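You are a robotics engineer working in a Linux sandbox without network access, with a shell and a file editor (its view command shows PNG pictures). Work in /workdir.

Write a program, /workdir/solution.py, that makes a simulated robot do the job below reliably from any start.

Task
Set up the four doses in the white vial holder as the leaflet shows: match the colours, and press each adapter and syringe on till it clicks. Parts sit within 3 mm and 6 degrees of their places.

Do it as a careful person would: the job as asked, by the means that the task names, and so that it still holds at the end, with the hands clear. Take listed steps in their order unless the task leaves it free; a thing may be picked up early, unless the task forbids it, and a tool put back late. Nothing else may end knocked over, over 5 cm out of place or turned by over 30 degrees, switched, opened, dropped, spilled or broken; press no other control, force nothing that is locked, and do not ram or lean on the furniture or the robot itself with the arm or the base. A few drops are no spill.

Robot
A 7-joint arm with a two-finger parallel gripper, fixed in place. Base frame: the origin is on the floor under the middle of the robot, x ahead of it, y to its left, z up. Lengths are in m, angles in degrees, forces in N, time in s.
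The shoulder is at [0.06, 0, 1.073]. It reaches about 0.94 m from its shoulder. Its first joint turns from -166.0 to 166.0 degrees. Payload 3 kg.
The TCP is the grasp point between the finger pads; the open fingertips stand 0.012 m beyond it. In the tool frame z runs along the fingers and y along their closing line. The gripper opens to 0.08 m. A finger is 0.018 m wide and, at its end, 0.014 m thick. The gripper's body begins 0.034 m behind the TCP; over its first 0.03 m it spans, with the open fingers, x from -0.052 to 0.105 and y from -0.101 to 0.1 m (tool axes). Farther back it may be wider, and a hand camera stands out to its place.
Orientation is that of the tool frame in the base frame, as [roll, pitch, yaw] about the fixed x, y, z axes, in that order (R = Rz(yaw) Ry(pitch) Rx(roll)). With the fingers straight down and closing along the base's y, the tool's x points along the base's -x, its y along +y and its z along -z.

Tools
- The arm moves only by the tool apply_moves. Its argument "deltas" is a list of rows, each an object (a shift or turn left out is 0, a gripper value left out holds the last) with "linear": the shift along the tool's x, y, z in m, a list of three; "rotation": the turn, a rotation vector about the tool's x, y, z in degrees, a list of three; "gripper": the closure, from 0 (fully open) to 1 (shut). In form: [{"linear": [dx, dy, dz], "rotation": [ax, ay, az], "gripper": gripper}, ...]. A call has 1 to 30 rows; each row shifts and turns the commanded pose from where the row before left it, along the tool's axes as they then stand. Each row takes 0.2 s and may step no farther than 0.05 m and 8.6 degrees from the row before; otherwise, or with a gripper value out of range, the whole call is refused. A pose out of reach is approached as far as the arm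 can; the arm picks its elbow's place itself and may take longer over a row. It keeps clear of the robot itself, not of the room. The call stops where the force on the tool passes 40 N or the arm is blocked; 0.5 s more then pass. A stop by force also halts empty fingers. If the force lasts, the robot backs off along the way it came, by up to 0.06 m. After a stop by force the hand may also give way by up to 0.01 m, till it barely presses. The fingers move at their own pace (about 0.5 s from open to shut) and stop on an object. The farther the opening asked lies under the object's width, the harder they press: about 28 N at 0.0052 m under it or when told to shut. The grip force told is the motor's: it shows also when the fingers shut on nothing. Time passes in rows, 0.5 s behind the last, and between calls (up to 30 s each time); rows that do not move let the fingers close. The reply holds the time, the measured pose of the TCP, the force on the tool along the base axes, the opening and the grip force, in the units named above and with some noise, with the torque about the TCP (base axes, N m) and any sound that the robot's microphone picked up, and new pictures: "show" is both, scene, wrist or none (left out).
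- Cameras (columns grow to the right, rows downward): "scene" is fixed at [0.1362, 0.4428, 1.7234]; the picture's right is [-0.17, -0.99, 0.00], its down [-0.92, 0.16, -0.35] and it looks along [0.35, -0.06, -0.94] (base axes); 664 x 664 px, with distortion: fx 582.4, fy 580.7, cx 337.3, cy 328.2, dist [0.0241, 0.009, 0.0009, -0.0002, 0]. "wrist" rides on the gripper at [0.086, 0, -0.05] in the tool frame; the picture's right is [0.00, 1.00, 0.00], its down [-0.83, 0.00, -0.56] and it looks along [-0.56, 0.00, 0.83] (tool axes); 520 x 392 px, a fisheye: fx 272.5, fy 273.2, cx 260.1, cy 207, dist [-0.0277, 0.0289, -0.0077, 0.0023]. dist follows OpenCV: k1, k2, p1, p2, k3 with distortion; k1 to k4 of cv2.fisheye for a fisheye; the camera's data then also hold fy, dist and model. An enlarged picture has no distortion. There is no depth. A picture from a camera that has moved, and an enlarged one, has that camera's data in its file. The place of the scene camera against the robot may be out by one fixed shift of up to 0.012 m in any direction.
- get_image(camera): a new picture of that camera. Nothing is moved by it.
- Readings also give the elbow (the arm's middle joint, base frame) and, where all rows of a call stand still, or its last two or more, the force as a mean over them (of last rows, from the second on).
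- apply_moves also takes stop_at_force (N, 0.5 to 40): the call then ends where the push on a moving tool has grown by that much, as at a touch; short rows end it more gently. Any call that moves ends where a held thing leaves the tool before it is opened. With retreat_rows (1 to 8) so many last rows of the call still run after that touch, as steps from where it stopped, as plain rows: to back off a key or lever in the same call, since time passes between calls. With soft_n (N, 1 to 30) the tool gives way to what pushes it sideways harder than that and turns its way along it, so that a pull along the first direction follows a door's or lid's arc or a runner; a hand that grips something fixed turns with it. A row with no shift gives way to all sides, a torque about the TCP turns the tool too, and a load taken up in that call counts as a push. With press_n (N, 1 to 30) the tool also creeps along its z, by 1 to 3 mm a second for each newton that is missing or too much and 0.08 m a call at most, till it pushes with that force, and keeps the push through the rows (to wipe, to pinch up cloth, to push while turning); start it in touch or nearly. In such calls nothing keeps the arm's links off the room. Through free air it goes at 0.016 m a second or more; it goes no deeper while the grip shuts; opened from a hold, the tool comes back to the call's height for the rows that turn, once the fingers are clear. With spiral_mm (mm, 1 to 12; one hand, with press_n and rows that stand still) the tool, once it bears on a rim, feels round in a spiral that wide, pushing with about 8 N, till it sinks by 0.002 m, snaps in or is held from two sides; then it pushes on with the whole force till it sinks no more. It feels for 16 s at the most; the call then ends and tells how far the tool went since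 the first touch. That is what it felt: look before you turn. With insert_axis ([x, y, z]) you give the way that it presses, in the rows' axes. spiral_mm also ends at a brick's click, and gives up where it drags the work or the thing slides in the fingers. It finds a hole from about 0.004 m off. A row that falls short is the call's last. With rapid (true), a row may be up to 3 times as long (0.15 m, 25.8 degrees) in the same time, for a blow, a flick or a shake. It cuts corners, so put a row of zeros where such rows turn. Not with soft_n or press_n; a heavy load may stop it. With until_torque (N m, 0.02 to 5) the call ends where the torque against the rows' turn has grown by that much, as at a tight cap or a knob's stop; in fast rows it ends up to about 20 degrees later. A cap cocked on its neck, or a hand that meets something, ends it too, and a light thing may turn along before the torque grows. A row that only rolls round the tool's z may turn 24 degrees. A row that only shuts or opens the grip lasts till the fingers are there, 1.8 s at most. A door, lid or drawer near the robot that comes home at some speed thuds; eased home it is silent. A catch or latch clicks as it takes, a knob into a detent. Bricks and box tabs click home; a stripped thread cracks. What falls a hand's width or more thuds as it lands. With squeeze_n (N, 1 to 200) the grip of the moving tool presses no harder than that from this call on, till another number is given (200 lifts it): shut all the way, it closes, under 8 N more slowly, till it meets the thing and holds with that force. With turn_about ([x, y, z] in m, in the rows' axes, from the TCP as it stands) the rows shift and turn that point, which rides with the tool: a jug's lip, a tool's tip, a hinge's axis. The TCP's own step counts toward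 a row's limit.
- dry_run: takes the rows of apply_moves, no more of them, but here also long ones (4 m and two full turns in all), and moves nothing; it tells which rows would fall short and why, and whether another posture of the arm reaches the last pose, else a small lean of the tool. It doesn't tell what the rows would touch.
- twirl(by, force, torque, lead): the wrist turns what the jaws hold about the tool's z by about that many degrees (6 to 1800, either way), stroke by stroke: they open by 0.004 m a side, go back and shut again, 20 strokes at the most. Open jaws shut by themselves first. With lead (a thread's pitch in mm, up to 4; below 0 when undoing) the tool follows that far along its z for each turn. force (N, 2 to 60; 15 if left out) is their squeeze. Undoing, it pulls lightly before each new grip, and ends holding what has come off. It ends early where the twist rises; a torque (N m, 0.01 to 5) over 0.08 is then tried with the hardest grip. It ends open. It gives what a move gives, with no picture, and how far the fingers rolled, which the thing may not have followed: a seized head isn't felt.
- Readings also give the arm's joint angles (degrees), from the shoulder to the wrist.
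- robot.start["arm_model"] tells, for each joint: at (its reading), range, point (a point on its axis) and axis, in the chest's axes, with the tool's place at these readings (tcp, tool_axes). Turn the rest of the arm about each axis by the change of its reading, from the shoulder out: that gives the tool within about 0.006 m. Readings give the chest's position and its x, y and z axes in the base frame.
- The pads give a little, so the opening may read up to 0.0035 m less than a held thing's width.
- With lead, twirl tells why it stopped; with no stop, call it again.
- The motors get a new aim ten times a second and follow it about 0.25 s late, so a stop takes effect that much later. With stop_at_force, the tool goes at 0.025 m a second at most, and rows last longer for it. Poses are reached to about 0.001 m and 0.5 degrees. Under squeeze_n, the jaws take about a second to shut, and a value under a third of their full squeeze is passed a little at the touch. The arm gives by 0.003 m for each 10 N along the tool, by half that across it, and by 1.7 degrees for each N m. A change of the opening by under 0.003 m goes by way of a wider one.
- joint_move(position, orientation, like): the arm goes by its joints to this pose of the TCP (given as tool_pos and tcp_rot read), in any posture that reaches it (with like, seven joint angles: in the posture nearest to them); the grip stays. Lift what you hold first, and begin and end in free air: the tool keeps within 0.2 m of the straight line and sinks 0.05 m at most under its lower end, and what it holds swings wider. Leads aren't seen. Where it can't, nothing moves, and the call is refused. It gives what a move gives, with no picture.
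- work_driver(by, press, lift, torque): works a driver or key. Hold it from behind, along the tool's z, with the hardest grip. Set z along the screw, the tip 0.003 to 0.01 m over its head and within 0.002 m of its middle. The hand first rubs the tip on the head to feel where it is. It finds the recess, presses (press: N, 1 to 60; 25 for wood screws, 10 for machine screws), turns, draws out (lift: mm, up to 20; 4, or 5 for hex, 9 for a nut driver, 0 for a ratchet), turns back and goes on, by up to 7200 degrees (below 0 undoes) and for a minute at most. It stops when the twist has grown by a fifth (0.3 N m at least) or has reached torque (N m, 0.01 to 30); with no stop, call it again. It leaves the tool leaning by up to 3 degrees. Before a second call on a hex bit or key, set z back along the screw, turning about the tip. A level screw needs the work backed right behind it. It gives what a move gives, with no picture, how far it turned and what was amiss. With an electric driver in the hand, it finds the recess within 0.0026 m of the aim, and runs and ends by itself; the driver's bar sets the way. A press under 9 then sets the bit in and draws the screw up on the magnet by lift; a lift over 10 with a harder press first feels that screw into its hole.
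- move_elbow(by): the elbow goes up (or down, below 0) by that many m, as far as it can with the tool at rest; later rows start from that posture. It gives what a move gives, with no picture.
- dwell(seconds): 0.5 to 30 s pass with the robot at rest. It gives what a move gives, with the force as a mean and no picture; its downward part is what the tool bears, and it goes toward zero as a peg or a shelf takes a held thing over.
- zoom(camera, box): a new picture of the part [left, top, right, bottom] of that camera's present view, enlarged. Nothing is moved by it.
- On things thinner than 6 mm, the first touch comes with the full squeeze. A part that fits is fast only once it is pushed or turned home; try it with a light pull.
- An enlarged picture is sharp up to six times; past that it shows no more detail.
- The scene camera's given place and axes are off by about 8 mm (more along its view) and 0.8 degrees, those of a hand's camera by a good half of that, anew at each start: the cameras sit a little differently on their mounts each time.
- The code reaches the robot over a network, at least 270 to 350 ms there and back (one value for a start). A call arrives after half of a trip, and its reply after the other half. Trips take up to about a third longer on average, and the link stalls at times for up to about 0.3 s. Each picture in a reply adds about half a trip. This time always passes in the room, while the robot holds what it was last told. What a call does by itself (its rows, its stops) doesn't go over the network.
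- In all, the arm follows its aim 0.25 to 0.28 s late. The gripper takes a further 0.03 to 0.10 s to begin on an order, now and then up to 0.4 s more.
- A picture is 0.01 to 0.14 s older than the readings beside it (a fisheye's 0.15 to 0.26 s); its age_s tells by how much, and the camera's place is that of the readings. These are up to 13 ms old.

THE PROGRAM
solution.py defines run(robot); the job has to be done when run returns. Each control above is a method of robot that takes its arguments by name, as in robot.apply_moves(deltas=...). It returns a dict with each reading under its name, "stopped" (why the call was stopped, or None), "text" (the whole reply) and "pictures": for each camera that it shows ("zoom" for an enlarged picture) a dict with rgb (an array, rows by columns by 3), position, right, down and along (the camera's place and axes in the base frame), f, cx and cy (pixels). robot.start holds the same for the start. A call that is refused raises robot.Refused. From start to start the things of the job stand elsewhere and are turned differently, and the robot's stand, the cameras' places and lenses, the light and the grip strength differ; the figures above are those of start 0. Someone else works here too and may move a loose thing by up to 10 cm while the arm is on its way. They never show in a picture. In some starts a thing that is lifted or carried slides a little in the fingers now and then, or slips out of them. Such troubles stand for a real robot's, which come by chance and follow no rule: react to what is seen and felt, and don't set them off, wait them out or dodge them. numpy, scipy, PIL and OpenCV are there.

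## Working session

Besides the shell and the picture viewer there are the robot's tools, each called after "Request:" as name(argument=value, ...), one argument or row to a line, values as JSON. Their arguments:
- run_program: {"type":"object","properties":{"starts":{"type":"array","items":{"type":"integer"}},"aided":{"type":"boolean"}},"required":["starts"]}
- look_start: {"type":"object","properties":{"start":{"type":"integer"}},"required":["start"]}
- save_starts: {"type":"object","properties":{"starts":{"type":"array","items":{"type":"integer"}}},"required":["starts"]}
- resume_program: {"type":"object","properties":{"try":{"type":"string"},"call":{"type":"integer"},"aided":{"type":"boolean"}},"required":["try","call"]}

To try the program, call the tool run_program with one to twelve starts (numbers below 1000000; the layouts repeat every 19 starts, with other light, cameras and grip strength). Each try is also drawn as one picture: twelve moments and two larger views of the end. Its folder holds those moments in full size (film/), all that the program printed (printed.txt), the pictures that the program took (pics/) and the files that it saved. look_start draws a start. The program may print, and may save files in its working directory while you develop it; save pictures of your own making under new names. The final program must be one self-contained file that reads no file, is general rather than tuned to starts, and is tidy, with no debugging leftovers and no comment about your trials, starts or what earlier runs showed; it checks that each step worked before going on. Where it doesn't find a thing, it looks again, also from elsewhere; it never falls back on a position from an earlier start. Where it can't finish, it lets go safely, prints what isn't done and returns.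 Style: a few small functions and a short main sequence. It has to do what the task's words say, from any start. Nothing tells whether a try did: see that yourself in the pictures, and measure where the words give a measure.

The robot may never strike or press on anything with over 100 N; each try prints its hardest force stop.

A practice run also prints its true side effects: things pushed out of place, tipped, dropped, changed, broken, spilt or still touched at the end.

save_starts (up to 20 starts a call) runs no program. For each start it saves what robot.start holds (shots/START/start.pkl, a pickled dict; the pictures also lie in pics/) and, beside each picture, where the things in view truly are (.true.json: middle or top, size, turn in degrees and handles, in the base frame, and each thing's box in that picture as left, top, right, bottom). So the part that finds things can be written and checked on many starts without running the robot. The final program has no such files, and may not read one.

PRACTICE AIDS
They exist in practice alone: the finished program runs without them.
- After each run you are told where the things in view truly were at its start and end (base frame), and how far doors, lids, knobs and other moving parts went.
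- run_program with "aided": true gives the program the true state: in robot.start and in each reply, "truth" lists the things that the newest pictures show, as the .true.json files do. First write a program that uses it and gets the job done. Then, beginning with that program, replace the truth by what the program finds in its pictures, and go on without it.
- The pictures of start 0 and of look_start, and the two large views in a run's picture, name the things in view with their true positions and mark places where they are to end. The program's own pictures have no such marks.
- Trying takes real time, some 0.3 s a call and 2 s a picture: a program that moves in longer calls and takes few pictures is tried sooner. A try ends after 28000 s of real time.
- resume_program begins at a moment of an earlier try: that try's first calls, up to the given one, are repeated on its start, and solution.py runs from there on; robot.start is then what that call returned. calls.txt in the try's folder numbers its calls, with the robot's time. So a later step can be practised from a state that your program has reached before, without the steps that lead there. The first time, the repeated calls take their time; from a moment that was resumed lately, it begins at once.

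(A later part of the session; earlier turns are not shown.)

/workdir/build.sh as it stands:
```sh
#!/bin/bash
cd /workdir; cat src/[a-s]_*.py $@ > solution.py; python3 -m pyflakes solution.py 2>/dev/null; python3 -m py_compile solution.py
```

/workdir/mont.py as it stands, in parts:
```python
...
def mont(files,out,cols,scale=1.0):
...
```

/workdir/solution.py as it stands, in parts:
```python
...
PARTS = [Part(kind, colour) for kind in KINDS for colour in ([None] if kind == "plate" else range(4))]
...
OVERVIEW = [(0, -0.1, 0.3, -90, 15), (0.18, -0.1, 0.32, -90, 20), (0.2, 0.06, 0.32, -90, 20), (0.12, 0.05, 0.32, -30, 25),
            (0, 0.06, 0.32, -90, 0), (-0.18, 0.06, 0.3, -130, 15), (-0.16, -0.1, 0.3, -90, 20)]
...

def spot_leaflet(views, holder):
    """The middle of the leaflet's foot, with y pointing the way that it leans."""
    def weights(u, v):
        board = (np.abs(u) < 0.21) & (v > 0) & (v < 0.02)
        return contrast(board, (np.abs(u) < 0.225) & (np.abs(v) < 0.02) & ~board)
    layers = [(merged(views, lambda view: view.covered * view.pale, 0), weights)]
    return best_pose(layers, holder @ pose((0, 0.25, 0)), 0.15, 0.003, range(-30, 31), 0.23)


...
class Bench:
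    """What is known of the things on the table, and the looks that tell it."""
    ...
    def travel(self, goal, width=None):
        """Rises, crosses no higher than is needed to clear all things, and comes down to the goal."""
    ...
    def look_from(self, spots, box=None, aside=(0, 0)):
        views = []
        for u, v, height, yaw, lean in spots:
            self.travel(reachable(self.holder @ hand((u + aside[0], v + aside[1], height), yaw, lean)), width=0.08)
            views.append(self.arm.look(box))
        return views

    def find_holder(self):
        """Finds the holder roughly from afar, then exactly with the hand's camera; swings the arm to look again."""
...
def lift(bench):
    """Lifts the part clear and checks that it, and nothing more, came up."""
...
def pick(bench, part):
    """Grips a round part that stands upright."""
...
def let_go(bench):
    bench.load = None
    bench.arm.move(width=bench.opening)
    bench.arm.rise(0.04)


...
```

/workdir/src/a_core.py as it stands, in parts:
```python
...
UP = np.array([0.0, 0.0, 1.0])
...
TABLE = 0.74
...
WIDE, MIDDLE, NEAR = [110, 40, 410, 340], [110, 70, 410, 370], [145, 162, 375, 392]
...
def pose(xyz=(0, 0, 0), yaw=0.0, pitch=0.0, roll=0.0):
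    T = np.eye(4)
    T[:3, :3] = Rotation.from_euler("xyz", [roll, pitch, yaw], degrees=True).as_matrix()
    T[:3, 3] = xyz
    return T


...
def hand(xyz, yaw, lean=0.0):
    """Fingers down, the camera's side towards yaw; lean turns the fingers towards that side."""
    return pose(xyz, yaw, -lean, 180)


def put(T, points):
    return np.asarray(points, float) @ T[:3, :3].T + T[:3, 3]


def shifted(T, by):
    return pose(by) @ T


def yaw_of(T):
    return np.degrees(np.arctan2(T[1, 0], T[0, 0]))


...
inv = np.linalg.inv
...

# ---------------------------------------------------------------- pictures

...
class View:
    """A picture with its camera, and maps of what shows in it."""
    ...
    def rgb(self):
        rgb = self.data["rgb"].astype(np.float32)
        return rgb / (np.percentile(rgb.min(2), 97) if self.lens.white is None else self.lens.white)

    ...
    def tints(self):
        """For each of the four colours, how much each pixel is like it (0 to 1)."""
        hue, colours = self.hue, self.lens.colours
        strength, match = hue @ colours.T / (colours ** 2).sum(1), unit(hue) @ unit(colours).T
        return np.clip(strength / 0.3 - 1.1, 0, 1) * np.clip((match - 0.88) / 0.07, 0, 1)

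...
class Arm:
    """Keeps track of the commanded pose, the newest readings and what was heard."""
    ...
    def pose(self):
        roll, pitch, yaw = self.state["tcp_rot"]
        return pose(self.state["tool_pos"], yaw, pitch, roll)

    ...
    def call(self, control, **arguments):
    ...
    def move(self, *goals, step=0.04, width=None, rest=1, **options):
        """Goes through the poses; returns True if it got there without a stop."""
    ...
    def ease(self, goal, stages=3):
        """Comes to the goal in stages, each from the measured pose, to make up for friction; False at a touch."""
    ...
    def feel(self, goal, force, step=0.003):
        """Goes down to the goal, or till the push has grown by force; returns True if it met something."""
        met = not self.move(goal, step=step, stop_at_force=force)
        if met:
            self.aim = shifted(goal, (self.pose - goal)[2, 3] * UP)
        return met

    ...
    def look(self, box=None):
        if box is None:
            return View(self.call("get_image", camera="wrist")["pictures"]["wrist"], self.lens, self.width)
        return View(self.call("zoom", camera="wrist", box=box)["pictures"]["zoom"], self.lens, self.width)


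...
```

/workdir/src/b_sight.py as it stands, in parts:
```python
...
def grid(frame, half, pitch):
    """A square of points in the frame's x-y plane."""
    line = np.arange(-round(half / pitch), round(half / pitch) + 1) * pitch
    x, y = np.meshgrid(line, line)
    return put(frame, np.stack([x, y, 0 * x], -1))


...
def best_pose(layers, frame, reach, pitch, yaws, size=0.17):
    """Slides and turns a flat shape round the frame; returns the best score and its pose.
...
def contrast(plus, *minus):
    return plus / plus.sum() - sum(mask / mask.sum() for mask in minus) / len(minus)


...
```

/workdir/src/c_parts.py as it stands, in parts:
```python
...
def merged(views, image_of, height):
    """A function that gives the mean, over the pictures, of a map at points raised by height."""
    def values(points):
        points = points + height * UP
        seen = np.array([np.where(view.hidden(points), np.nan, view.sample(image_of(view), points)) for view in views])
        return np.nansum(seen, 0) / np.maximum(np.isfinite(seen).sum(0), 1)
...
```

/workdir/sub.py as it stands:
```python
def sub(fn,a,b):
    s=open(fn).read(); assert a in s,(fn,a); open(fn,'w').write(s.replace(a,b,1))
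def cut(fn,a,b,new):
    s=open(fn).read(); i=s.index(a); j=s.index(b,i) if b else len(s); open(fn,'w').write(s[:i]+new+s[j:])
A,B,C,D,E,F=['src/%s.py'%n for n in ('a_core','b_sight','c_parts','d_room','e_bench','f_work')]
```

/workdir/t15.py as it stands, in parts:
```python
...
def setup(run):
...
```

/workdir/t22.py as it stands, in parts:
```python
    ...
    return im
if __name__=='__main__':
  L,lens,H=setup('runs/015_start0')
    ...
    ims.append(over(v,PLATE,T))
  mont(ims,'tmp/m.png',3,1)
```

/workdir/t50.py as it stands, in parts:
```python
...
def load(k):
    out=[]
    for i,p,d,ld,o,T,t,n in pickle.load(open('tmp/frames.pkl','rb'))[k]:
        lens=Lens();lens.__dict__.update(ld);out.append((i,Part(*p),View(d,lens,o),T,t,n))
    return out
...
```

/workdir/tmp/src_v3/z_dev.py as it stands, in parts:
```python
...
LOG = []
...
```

View /workdir/tmp/m2.png

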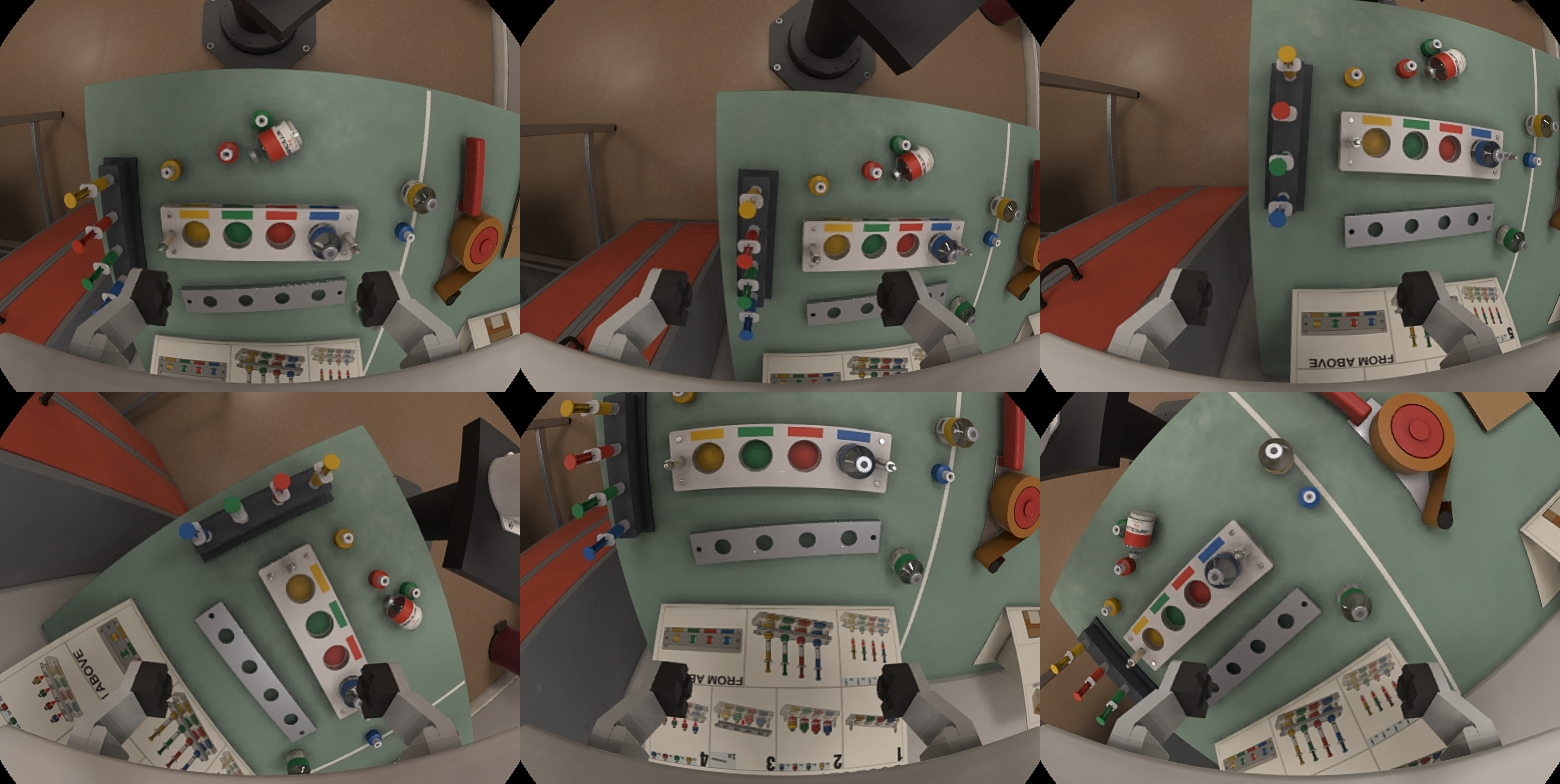

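```bash
cd /workdir; cat > t55.py <<'E'
from t22 import *
def spot_lying(views, colour, holder):
    def within(u, v, low, high, half):
        return (u > low) & (u < high) & (np.abs(v) < half)
    def band(u, v):
        return contrast(within(u, v, -0.008, 0.008, 0.016), within(u, v, -0.03, 0.024, 0.016) & ~within(u, v, -0.013, 0.013, 1))
    def label(u, v):
        return contrast(within(u, v, -0.028, -0.013, 0.014), within(u, v, -0.008, 0.02, 0.016))
    def off_holder(values):
        return lambda points: values(points) * (np.abs(put(inv(holder), points))[..., :2] > (0.15, 0.047)).any(-1)
    layers = [(off_holder(merged(views, lambda view: view.tints[..., colour], 0.033)), band),
              (off_holder(merged(views, lambda view: view.pale * view.covered, 0.033)), label)]
    score,T= best_pose(layers, holder, 0.34, 0.002, range(0, 360, 10), 0.036)
    return score,T,layers
if __name__=='__main__':
  run=sys.argv[1];L,lens,H=setup(run)
  V=[View(L[i-1]['reply']['pictures']['wrist'],lens,0.08) for i in range(int(sys.argv[2]),int(sys.argv[3])) if L[i-1]['control']=='get_image']
  ims=[]
  for c in range(4):
    t0=time.time();s,T,ly=spot_lying(V,c,H);print(c,round(s,2),T[:3,3],round(yaw_of(T)),time.time()-t0)
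    if c==1:
        g=grid(H,0.3,0.001);ims=[np.clip(merged(V,lambda v:v.rgb[...,k].copy(),0.033)(g)*255,0,255).astype(np.uint8) for k in (2,1,0)];ims=[np.dstack(ims)]+[np.dstack([np.clip(l[0](g)*255,0,255).astype(np.uint8)]*3) for l in ly]
  mont(ims,'tmp/m.png',3,0.85)
E
python3 t55.py runs/023_start64 57 72; ls -d runs/02[01]*
```

```text
0 0.78 [0.45 0.82 0.74] 145 2.487652540206909
1 1.55 [0.28 0.32 0.74] -15 1.9837231636047363
2 0.85 [0.25 0.3  0.74] -115 1.7653000354766846
3 0.78 [0.45 0.82 0.74] 145 1.6405062675476074
runs/020_start0
runs/020_start13
runs/020_start3
runs/020_start8
runs/021_start0
runs/021_start1
runs/021_start10
runs/021_start13
runs/021_start15
runs/021_start3
runs/021_start6
runs/021_start8
```

View /workdir/tmp/m.png

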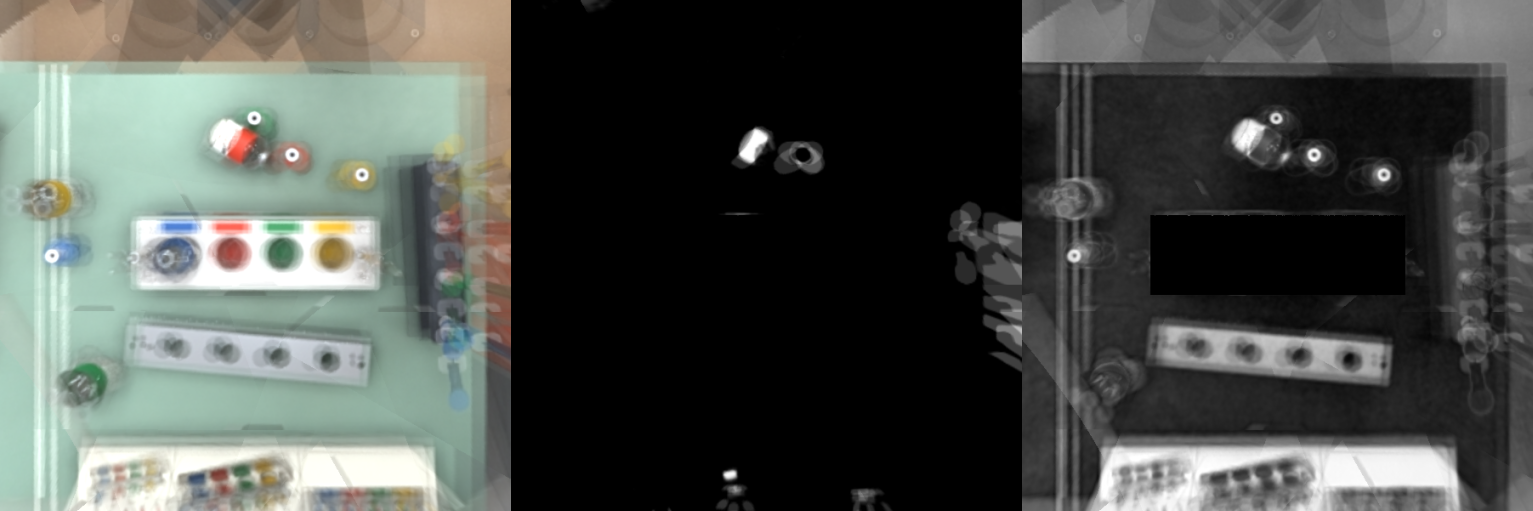

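```bash
cd /workdir; cat > src/y_piv.py <<'E'


def run(robot):
    arm = Arm(robot)

    def tell(tag):
        reply = arm.call("get_image", camera="wrist")
        t = [t for t in reply["truth"] if t["name"] == "red band vial"]
        print(tag, arm.state["grip_width"], arm.state["grasp_force"], arm.state["force"], t and (t[0]["centre"], t[0]["tilt"]))
    lying = pose((0.281, 0.322, TABLE), -15)
    grip = lying @ hand((0.033, 0, 0.026), 180)
    arm.move(shifted(grip, 0.15 * UP), shifted(grip, 0.04 * UP), width=0.03, rest=2)
    arm.look(WIDE)
    arm.ease(shifted(grip, 0.011 * UP))
    print(arm.feel(grip, 4))
    arm.look(WIDE)
    arm.move(width=0, squeeze_n=3, rest=8)
    tell("shut")
    arm.move(shifted(grip, 0.05 * UP), step=0.004, rest=3)
    tell("lifted 3")
    for force in (2, 1.5, 1):
        arm.move(width=0, squeeze_n=force, rest=6)
        tell(force)
    arm.look(WIDE)
E
./build.sh src/y_piv.py
```

```text
(no output)
```

Request:
resume_program(
  try="023_start64",
  call=57,
  aided=true,
)

```text
start 64: the program ran to its end; ended at 166 s after 18 calls; force stops 0; side effects: none; picture: runs/024_start64/film.png
truly, at the start (base frame, m): neck plate middle [0.468, 0.496, 0.746], turned -40.0 degrees; blue band vial middle [0.29, 0.593, 0.775], turned -103.0 degrees; red band vial middle [0.204, 0.441, 0.775], turned 0.0 degrees; green band vial middle [0.353, 0.648, 0.775], turned 135.0 degrees; yellow band vial middle [0.169, 0.525, 0.775], turned -78.0 degrees; blue vial adapter middle [0.218, 0.571, 0.757], turned 80.0 degrees; blue band syringe middle [0.601, 0.298, 0.811], turned -48.0 degrees; red vial adapter middle [0.334, 0.287, 0.757], turned 66.0 degrees; red band syringe middle [0.519, 0.224, 0.811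], turned -48.0 degrees; green vial adapter middle [0.281, 0.32, 0.757], turned 84.0 degrees; green band syringe middle [0.561, 0.261, 0.811], turned -48.0 degrees; yellow vial adapter middle [0.408, 0.245, 0.757], turned -86.0 degrees; yellow band syringe middle [0.476, 0.186, 0.811], turned -48.0 degrees; red tape gun middle [0.097, 0.661, 0.769], turned 55.0 degrees
truly, at the end (base frame, m): neck plate middle [0.468, 0.496, 0.746], turned -40.0 degrees; blue band vial middle [0.321, 0.466, 0.781], turned -103.0 degrees; red band vial middle [0.271, 0.436, 0.777], turned -13.0 degrees; green band vial middle [0.353, 0.648, 0.775], turned 135.0 degrees; yellow band vial middle [0.169, 0.525, 0.775], turned -78.0 degrees; blue vial adapter middle [0.218, 0.571, 0.757], turned 80.0 degrees; blue band syringe middle [0.601, 0.298, 0.811], turned -48.0 degrees; red vial adapter middle [0.334, 0.287, 0.757], turned 66.0 degrees; red band syringe middle [0.519, 0.224, 0.811], turned -48.0 degrees; green vial adapter middle [0.216, 0.353, 0.757], turned 80.0 degrees; green band syringe middle [0.561, 0.261, 0.811], turned -48.0 degrees; yellow vial adapter middle [0.408, 0.245, 0.757], turned -86.0 degrees; yellow band syringe middle [0.476, 0.186, 0.811], turned -48.0 degrees; syringe stand middle [0.538, 0.242, 0.76], turned -48.0 degrees; red tape gun middle [0.097, 0.661, 0.769], turned 55.0 degrees; dose leaflet middle [0.628, 0.639, 0.873], turned -45.0 degrees
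truly, parts that move: left spill locker door turns from 0 (shut) to 105 (open) degrees: 0 at the start, 0 to 0 on the way, 0 at the end; brown ward carton right top flap turns from 90 (shut) to 0 (open) degrees: -0 at the start, -0 to -0 on the way, -0 at the end
False
shut 0.0 7.4 [0.2, 0.4, -0.5] ([0.271, 0.436, 0.777], 53)
lifted 3 0.0 7.7 [0.1, 0.0, 0.7] ([0.271, 0.436, 0.777], 53)
2 0.0 6.9 [-0.1, -0.2, 0.6] ([0.271, 0.436, 0.777], 53)
1.5 0.0 7.4 [-0.3, -0.2, -0.2] ([0.271, 0.436, 0.777], 53)
1 0.0 7.2 [-0.1, -0.1, -0.5] ([0.271, 0.436, 0.777], 53)
```

```bash
cd /workdir; cat > e11.py <<'E'
from sub import *
sub(C,"def spot_leaflet(",'''def spot_fallen(views, colour, holder):
    """The best score and pose of a vial that lies on the table, found by its band and the white label under it."""
    def strip(u, v, low, high):
        return (u > low) & (u < high) & (np.abs(v) < 0.016)

    def band(u, v):
        return contrast(strip(u, v, -0.008, 0.008), strip(u, v, -0.03, -0.013), strip(u, v, 0.013, 0.024))

    def label(u, v):
        return 0.3 * contrast(strip(u, v, -0.028, -0.013), strip(u, v, -0.008, 0.02))

    def beside_holder(image_of):
        values = merged(views, image_of, 0.033)
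        return lambda points: values(points) * (np.abs(put(inv(holder), points))[..., :2] > (0.15, 0.047)).any(-1)
    layers = [(beside_holder(lambda view: view.tints[..., colour]), band),
              (beside_holder(lambda view: view.pale * view.covered), label)]
    score, middle = best_pose(layers, holder, 0.34, 0.002, range(0, 360, 10), 0.036)
    return score, middle @ pose((-0.037, 0, 0.021), pitch=90)


def spot_leaflet(''')
E
python3 e11.py; cat > src/y_piv.py <<'E'


def tip_over(bench, part, yaw, spot=None):
    arm = bench.arm
    pick(bench, part)
    lift(bench)
    spot = bench.places[part] if spot is None else bench.holder @ pose(spot)
    target = pose(spot[:3, 3] + 0.018 * UP, yaw_of(bench.holder) + yaw, pitch=45)
    goals = [target @ pose(yaw=a) @ inv(bench.held) for a in range(0, 360, 30)]
    goal = max(filter(in_reach, goals), key=lambda T: T[2, 0])
    bench.travel(goal)
    bench.opening = 0.06
    let_go(bench)
    del bench.places[part]


def run(robot):
    bench = Bench(Arm(robot))
    bench.find_holder()
    part = PARTS[1]
    tip_over(bench, part, 180)
    views = bench.look_from(OVERVIEW)
    score, T = spot_fallen(views, part.colour, bench.holder)
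    print(score, T.round(4).tolist(), len(LOG))
    print([t for t in bench.arm.call("get_image", camera="scene")["truth"] if t["name"] == "red band vial"])
E
python3 - <<'E'
import pickle,numpy as np
L=pickle.load(open('/workdir/tmp/layouts.pkl','rb'))
for k in sorted(L):
    H,t=L[k];Hi=np.linalg.inv(H);c=lambda n:(Hi@[*t[n]['centre'],1])[:2]
    p=c('red band vial');print(k,(p*1000).round(),round(1000*min(np.linalg.norm(c(n)-p) for n in t if 'vial' in n and n!='red band vial')),end=' | ')
E
cat src/[a-s]_*.py src/y_piv.py src/z_dev.py > solution.py
```

```text
0 [-224. -142.] 108 | 1 [ 60. -93.] 110 | 2 [-124. -161.] 118 | 3 [-138. -154.] 77 | 4 [-208.  -76.] 110 | 5 [-208.  -61.] 66 | 6 [-244.  136.] 164 | 7 [-157. -101.] 91 | 8 [-258.  -16.] 145 | 9 [-184. -164.] 81 | 10 [-178. -194.] 77 | 11 [-248. -130.] 84 | 12 [ 98. -96.] 111 | 13 [-234. -160.] 73 | 14 [ -57. -170.] 85 | 15 [-226. -150.] 75 | 16 [-235. -113.] 101 | 17 [-249.  -76.] 81 | 18 [  70. -117.] 87 | 
```

Request:
run_program(
  starts=[1],
  aided=true,
)

```text
start 1: the program ran to its end; ended at 132 s after 53 calls; force stops 0; side effects: none; picture: runs/025_start1/film.png
truly, at the start (base frame, m): neck plate middle [0.441, 0.655, 0.746], turned -41.0 degrees; blue band vial middle [0.117, 0.679, 0.775], turned 132.0 degrees; red band vial middle [0.328, 0.469, 0.775], turned -81.0 degrees; green band vial middle [0.263, 0.776, 0.775], turned 166.0 degrees; yellow band vial middle [0.191, 0.716, 0.775], turned -128.0 degrees; blue vial adapter middle [0.338, 0.359, 0.757], turned -32.0 degrees; blue band syringe middle [0.553, 0.492, 0.811], turned -47.0 degrees; red vial adapter middle [0.265, 0.566, 0.757], turned 99.0 degrees; red band syringe middle [0.473, 0.415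, 0.811], turned -47.0 degrees; green vial adapter middle [0.23, 0.614, 0.757], turned -27.0 degrees; green band syringe middle [0.514, 0.453, 0.811], turned -47.0 degrees; yellow vial adapter middle [0.18, 0.507, 0.757], turned 91.0 degrees; yellow band syringe middle [0.431, 0.376, 0.811], turned -47.0 degrees
truly, at the end (base frame, m): neck plate middle [0.441, 0.655, 0.746], turned -41.0 degrees; blue band vial middle [0.117, 0.679, 0.775], turned 132.0 degrees; red band vial middle [0.3, 0.51, 0.761], turned 40.0 degrees; green band vial middle [0.263, 0.776, 0.775], turned 166.0 degrees; yellow band vial middle [0.191, 0.716, 0.775], turned -128.0 degrees; blue vial adapter middle [0.338, 0.359, 0.757], turned -32.0 degrees; blue band syringe middle [0.553, 0.492, 0.811], turned -47.0 degrees; red vial adapter middle [0.265, 0.566, 0.757], turned 99.0 degrees; red band syringe middle [0.473, 0.415, 0.811], turned -47.0 degrees; green vial adapter middle [0.23, 0.614, 0.757], turned -27.0 degrees; green band syringe middle [0.514, 0.453, 0.811], turned -47.0 degrees; yellow vial adapter middle [0.18, 0.507, 0.757], turned 91.0 degrees; yellow band syringe middle [0.431, 0.376, 0.811], turned -47.0 degrees; red tape gun middle [0.062, 0.838, 0.769], turned 55.0 degrees
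truly, parts that move: left spill locker door turns from 0 (shut) to 105 (open) degrees: 0 at the start, 0 to 0 on the way, 0 at the end
1.0719477 [[-0.0, -0.7075, -0.7067, 0.3221], [0.0, -0.7067, 0.7075, 0.4876], [-1.0, 0.0, 0.0, 0.761], [0.0, 0.0, 0.0, 1.0]] 52
[{'name': 'red band vial', 'centre': [0.3, 0.51, 0.761], 'size': [0.042, 0.042, 0.069], 'yaw': 40.0, 'tilt': 90, 'foot_top_z': [0.733, 0.789]}]
```

```bash
cd /workdir; cp src/y_piv.py src/y_tip.py; cat > src/y_piv.py <<'E'


def run(robot):
    arm = Arm(robot)

    def tell(tag):
        reply = arm.call("get_image", camera="wrist")
        t = [t for t in reply["truth"] if t["name"] == "red band vial"]
        print(tag, arm.state["grip_width"], arm.state["grasp_force"], arm.state["force"], t and (t[0]["centre"], t[0]["tilt"]))
        return t[0]
    lying = pose((*tell("start")["centre"][:2], TABLE), 135)
    grip = lying @ hand((0.033, 0, 0.026), 180)
    arm.move(shifted(grip, 0.15 * UP), shifted(grip, 0.04 * UP), width=0.03, rest=2)
    arm.look(WIDE)
    arm.ease(shifted(grip, 0.011 * UP))
    print(arm.feel(grip, 4))
    arm.look(WIDE)
    arm.move(width=0, squeeze_n=3, rest=8)
    tell("shut")
    arm.move(shifted(grip, 0.05 * UP), step=0.004, rest=3)
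    tell("lifted 3")
    for force in (2, 1.5, 1):
        arm.move(width=0, squeeze_n=force, rest=6)
        tell(force)
    arm.look(WIDE)
E
./build.sh src/y_piv.py
```

```text
(no output)
```

Request:
resume_program(
  try="025_start1",
  call=53,
  aided=true,
)

```text
start 1: the program ran to its end; ended at 159 s after 19 calls; force stops 0; side effects: dk red vial is still touched; picture: runs/026_start1/film.png
truly, at the start (base frame, m): neck plate middle [0.441, 0.655, 0.746], turned -41.0 degrees; blue band vial middle [0.117, 0.679, 0.775], turned 132.0 degrees; red band vial middle [0.328, 0.469, 0.775], turned -81.0 degrees; green band vial middle [0.263, 0.776, 0.775], turned 166.0 degrees; yellow band vial middle [0.191, 0.716, 0.775], turned -128.0 degrees; blue vial adapter middle [0.338, 0.359, 0.757], turned -32.0 degrees; blue band syringe middle [0.553, 0.492, 0.811], turned -47.0 degrees; red vial adapter middle [0.265, 0.566, 0.757], turned 99.0 degrees; red band syringe middle [0.473, 0.415, 0.811], turned -47.0 degrees; green vial adapter middle [0.23, 0.614, 0.757], turned -27.0 degrees; green band syringe middle [0.514, 0.453, 0.811], turned -47.0 degrees; yellow vial adapter middle [0.18, 0.507, 0.757], turned 91.0 degrees; yellow band syringe middle [0.431, 0.376, 0.811], turned -47.0 degrees
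truly, at the end (base frame, m): neck plate middle [0.441, 0.655, 0.746], turned -41.0 degrees; blue band vial middle [0.117, 0.679, 0.775], turned 132.0 degrees; red band vial middle [0.285, 0.52, 0.779], turned -33.0 degrees; green band vial middle [0.263, 0.776, 0.775], turned 166.0 degrees; yellow band vial middle [0.191, 0.716, 0.775], turned -128.0 degrees; blue vial adapter middle [0.338, 0.359, 0.757], turned -32.0 degrees; blue band syringe middle [0.553, 0.492, 0.811], turned -47.0 degrees; red vial adapter middle [0.265, 0.566, 0.757], turned 99.0 degrees; red band syringe middle [0.473, 0.415, 0.811], turned -47.0 degrees; green vial adapter middle [0.23, 0.614, 0.757], turned -27.0 degrees; green band syringe middle [0.514, 0.453, 0.811], turned -47.0 degrees; yellow vial adapter middle [0.18, 0.507, 0.757], turned 91.0 degrees; yellow band syringe middle [0.431, 0.376, 0.811], turned -47.0 degrees; syringe stand middle [0.492, 0.434, 0.76], turned -47.0 degrees; red tape gun middle [0.062, 0.838, 0.769], turned 55.0 degrees; dose leaflet middle [0.55, 0.853, 0.873], turned -37.0 degrees
truly, parts that move: left spill locker door turns from 0 (shut) to 105 (open) degrees: 0 at the start, 0 to 0 on the way, 0 at the end
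start 0.0801 0.2 [0.6, 0.5, 0.0] ([0.299, 0.508, 0.761], 90)
False
shut 0.0201 2.4 [0.0, 0.0, 0.0] ([0.298, 0.507, 0.76], 90)
lifted 3 0.02 1.9 [0.7, -0.1, -0.5] ([0.285, 0.52, 0.779], 22)
2 0.02 1.7 [-0.6, -0.4, -0.2] ([0.285, 0.52, 0.779], 22)
1.5 0.02 1.6 [-0.2, -0.5, -0.7] ([0.285, 0.52, 0.779], 22)
1 0.02 1.8 [0.0, -0.4, -0.8] ([0.285, 0.52, 0.779], 22)
```

```bash
cd /workdir; ls; ls src; wc -l src/*; cat build.sh; ls runs | tail -20
```

```text
__pycache__
base.py
build.sh
dev.py
e1.py
e10.py
e11.py
e2.py
e3.py
e4.py
e5.py
e6.py
e7.py
e8.py
e9.py
geo.py
mont.py
notes.txt
pics
rep.py
runs
shots
solution.py
src
start0
sub.py
t1.py
t10.py
t11.py
t12.py
t13.py
t14.py
t15.py
t16.py
t17.py
t18.py
t19.py
t2.py
t20.py
t21.py
t22.py
t23.py
t24.py
t25.py
t26.py
t27.py
t28.py
t29.py
t3.py
t30.py
t31.py
t32.py
t33.py
t34.py
t35.py
t36.py
t37.py
t38.py
t39.py
t4.py
t40.py
t41.py
t42.py
t43.py
t44.py
t45.py
t46.py
t47.py
t48.py
t49.py
t5.py
t50.py
t51.py
t52.py
t53.py
t54.py
t55.py
t6.py
t7.py
t8.py
t9.py
tmp
a_core.py
b_sight.py
c_parts.py
d_room.py
e_bench.py
f_work.py
y_drop.py
y_exp.py
y_piv.py
y_tip.py
z_dev.py
  304 src/a_core.py
  140 src/b_sight.py
  147 src/c_parts.py
   66 src/d_room.py
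  106 src/e_bench.py
  281 src/f_work.py
   20 src/y_drop.py
   25 src/y_exp.py
   25 src/y_piv.py
   25 src/y_tip.py
   41 src/z_dev.py
 1180 total
#!/bin/bash
cd /workdir; cat src/[a-s]_*.py $@ > solution.py; python3 -m pyflakes solution.py 2>/dev/null; python3 -m py_compile solution.py
021_start8
022_start49
022_start50
022_start51
022_start52
022_start54
022_start55
023_start57
023_start58
023_start59
023_start60
023_start61
023_start62
023_start63
023_start64
023_start65
023_start66
024_start64
025_start1
026_start1
```

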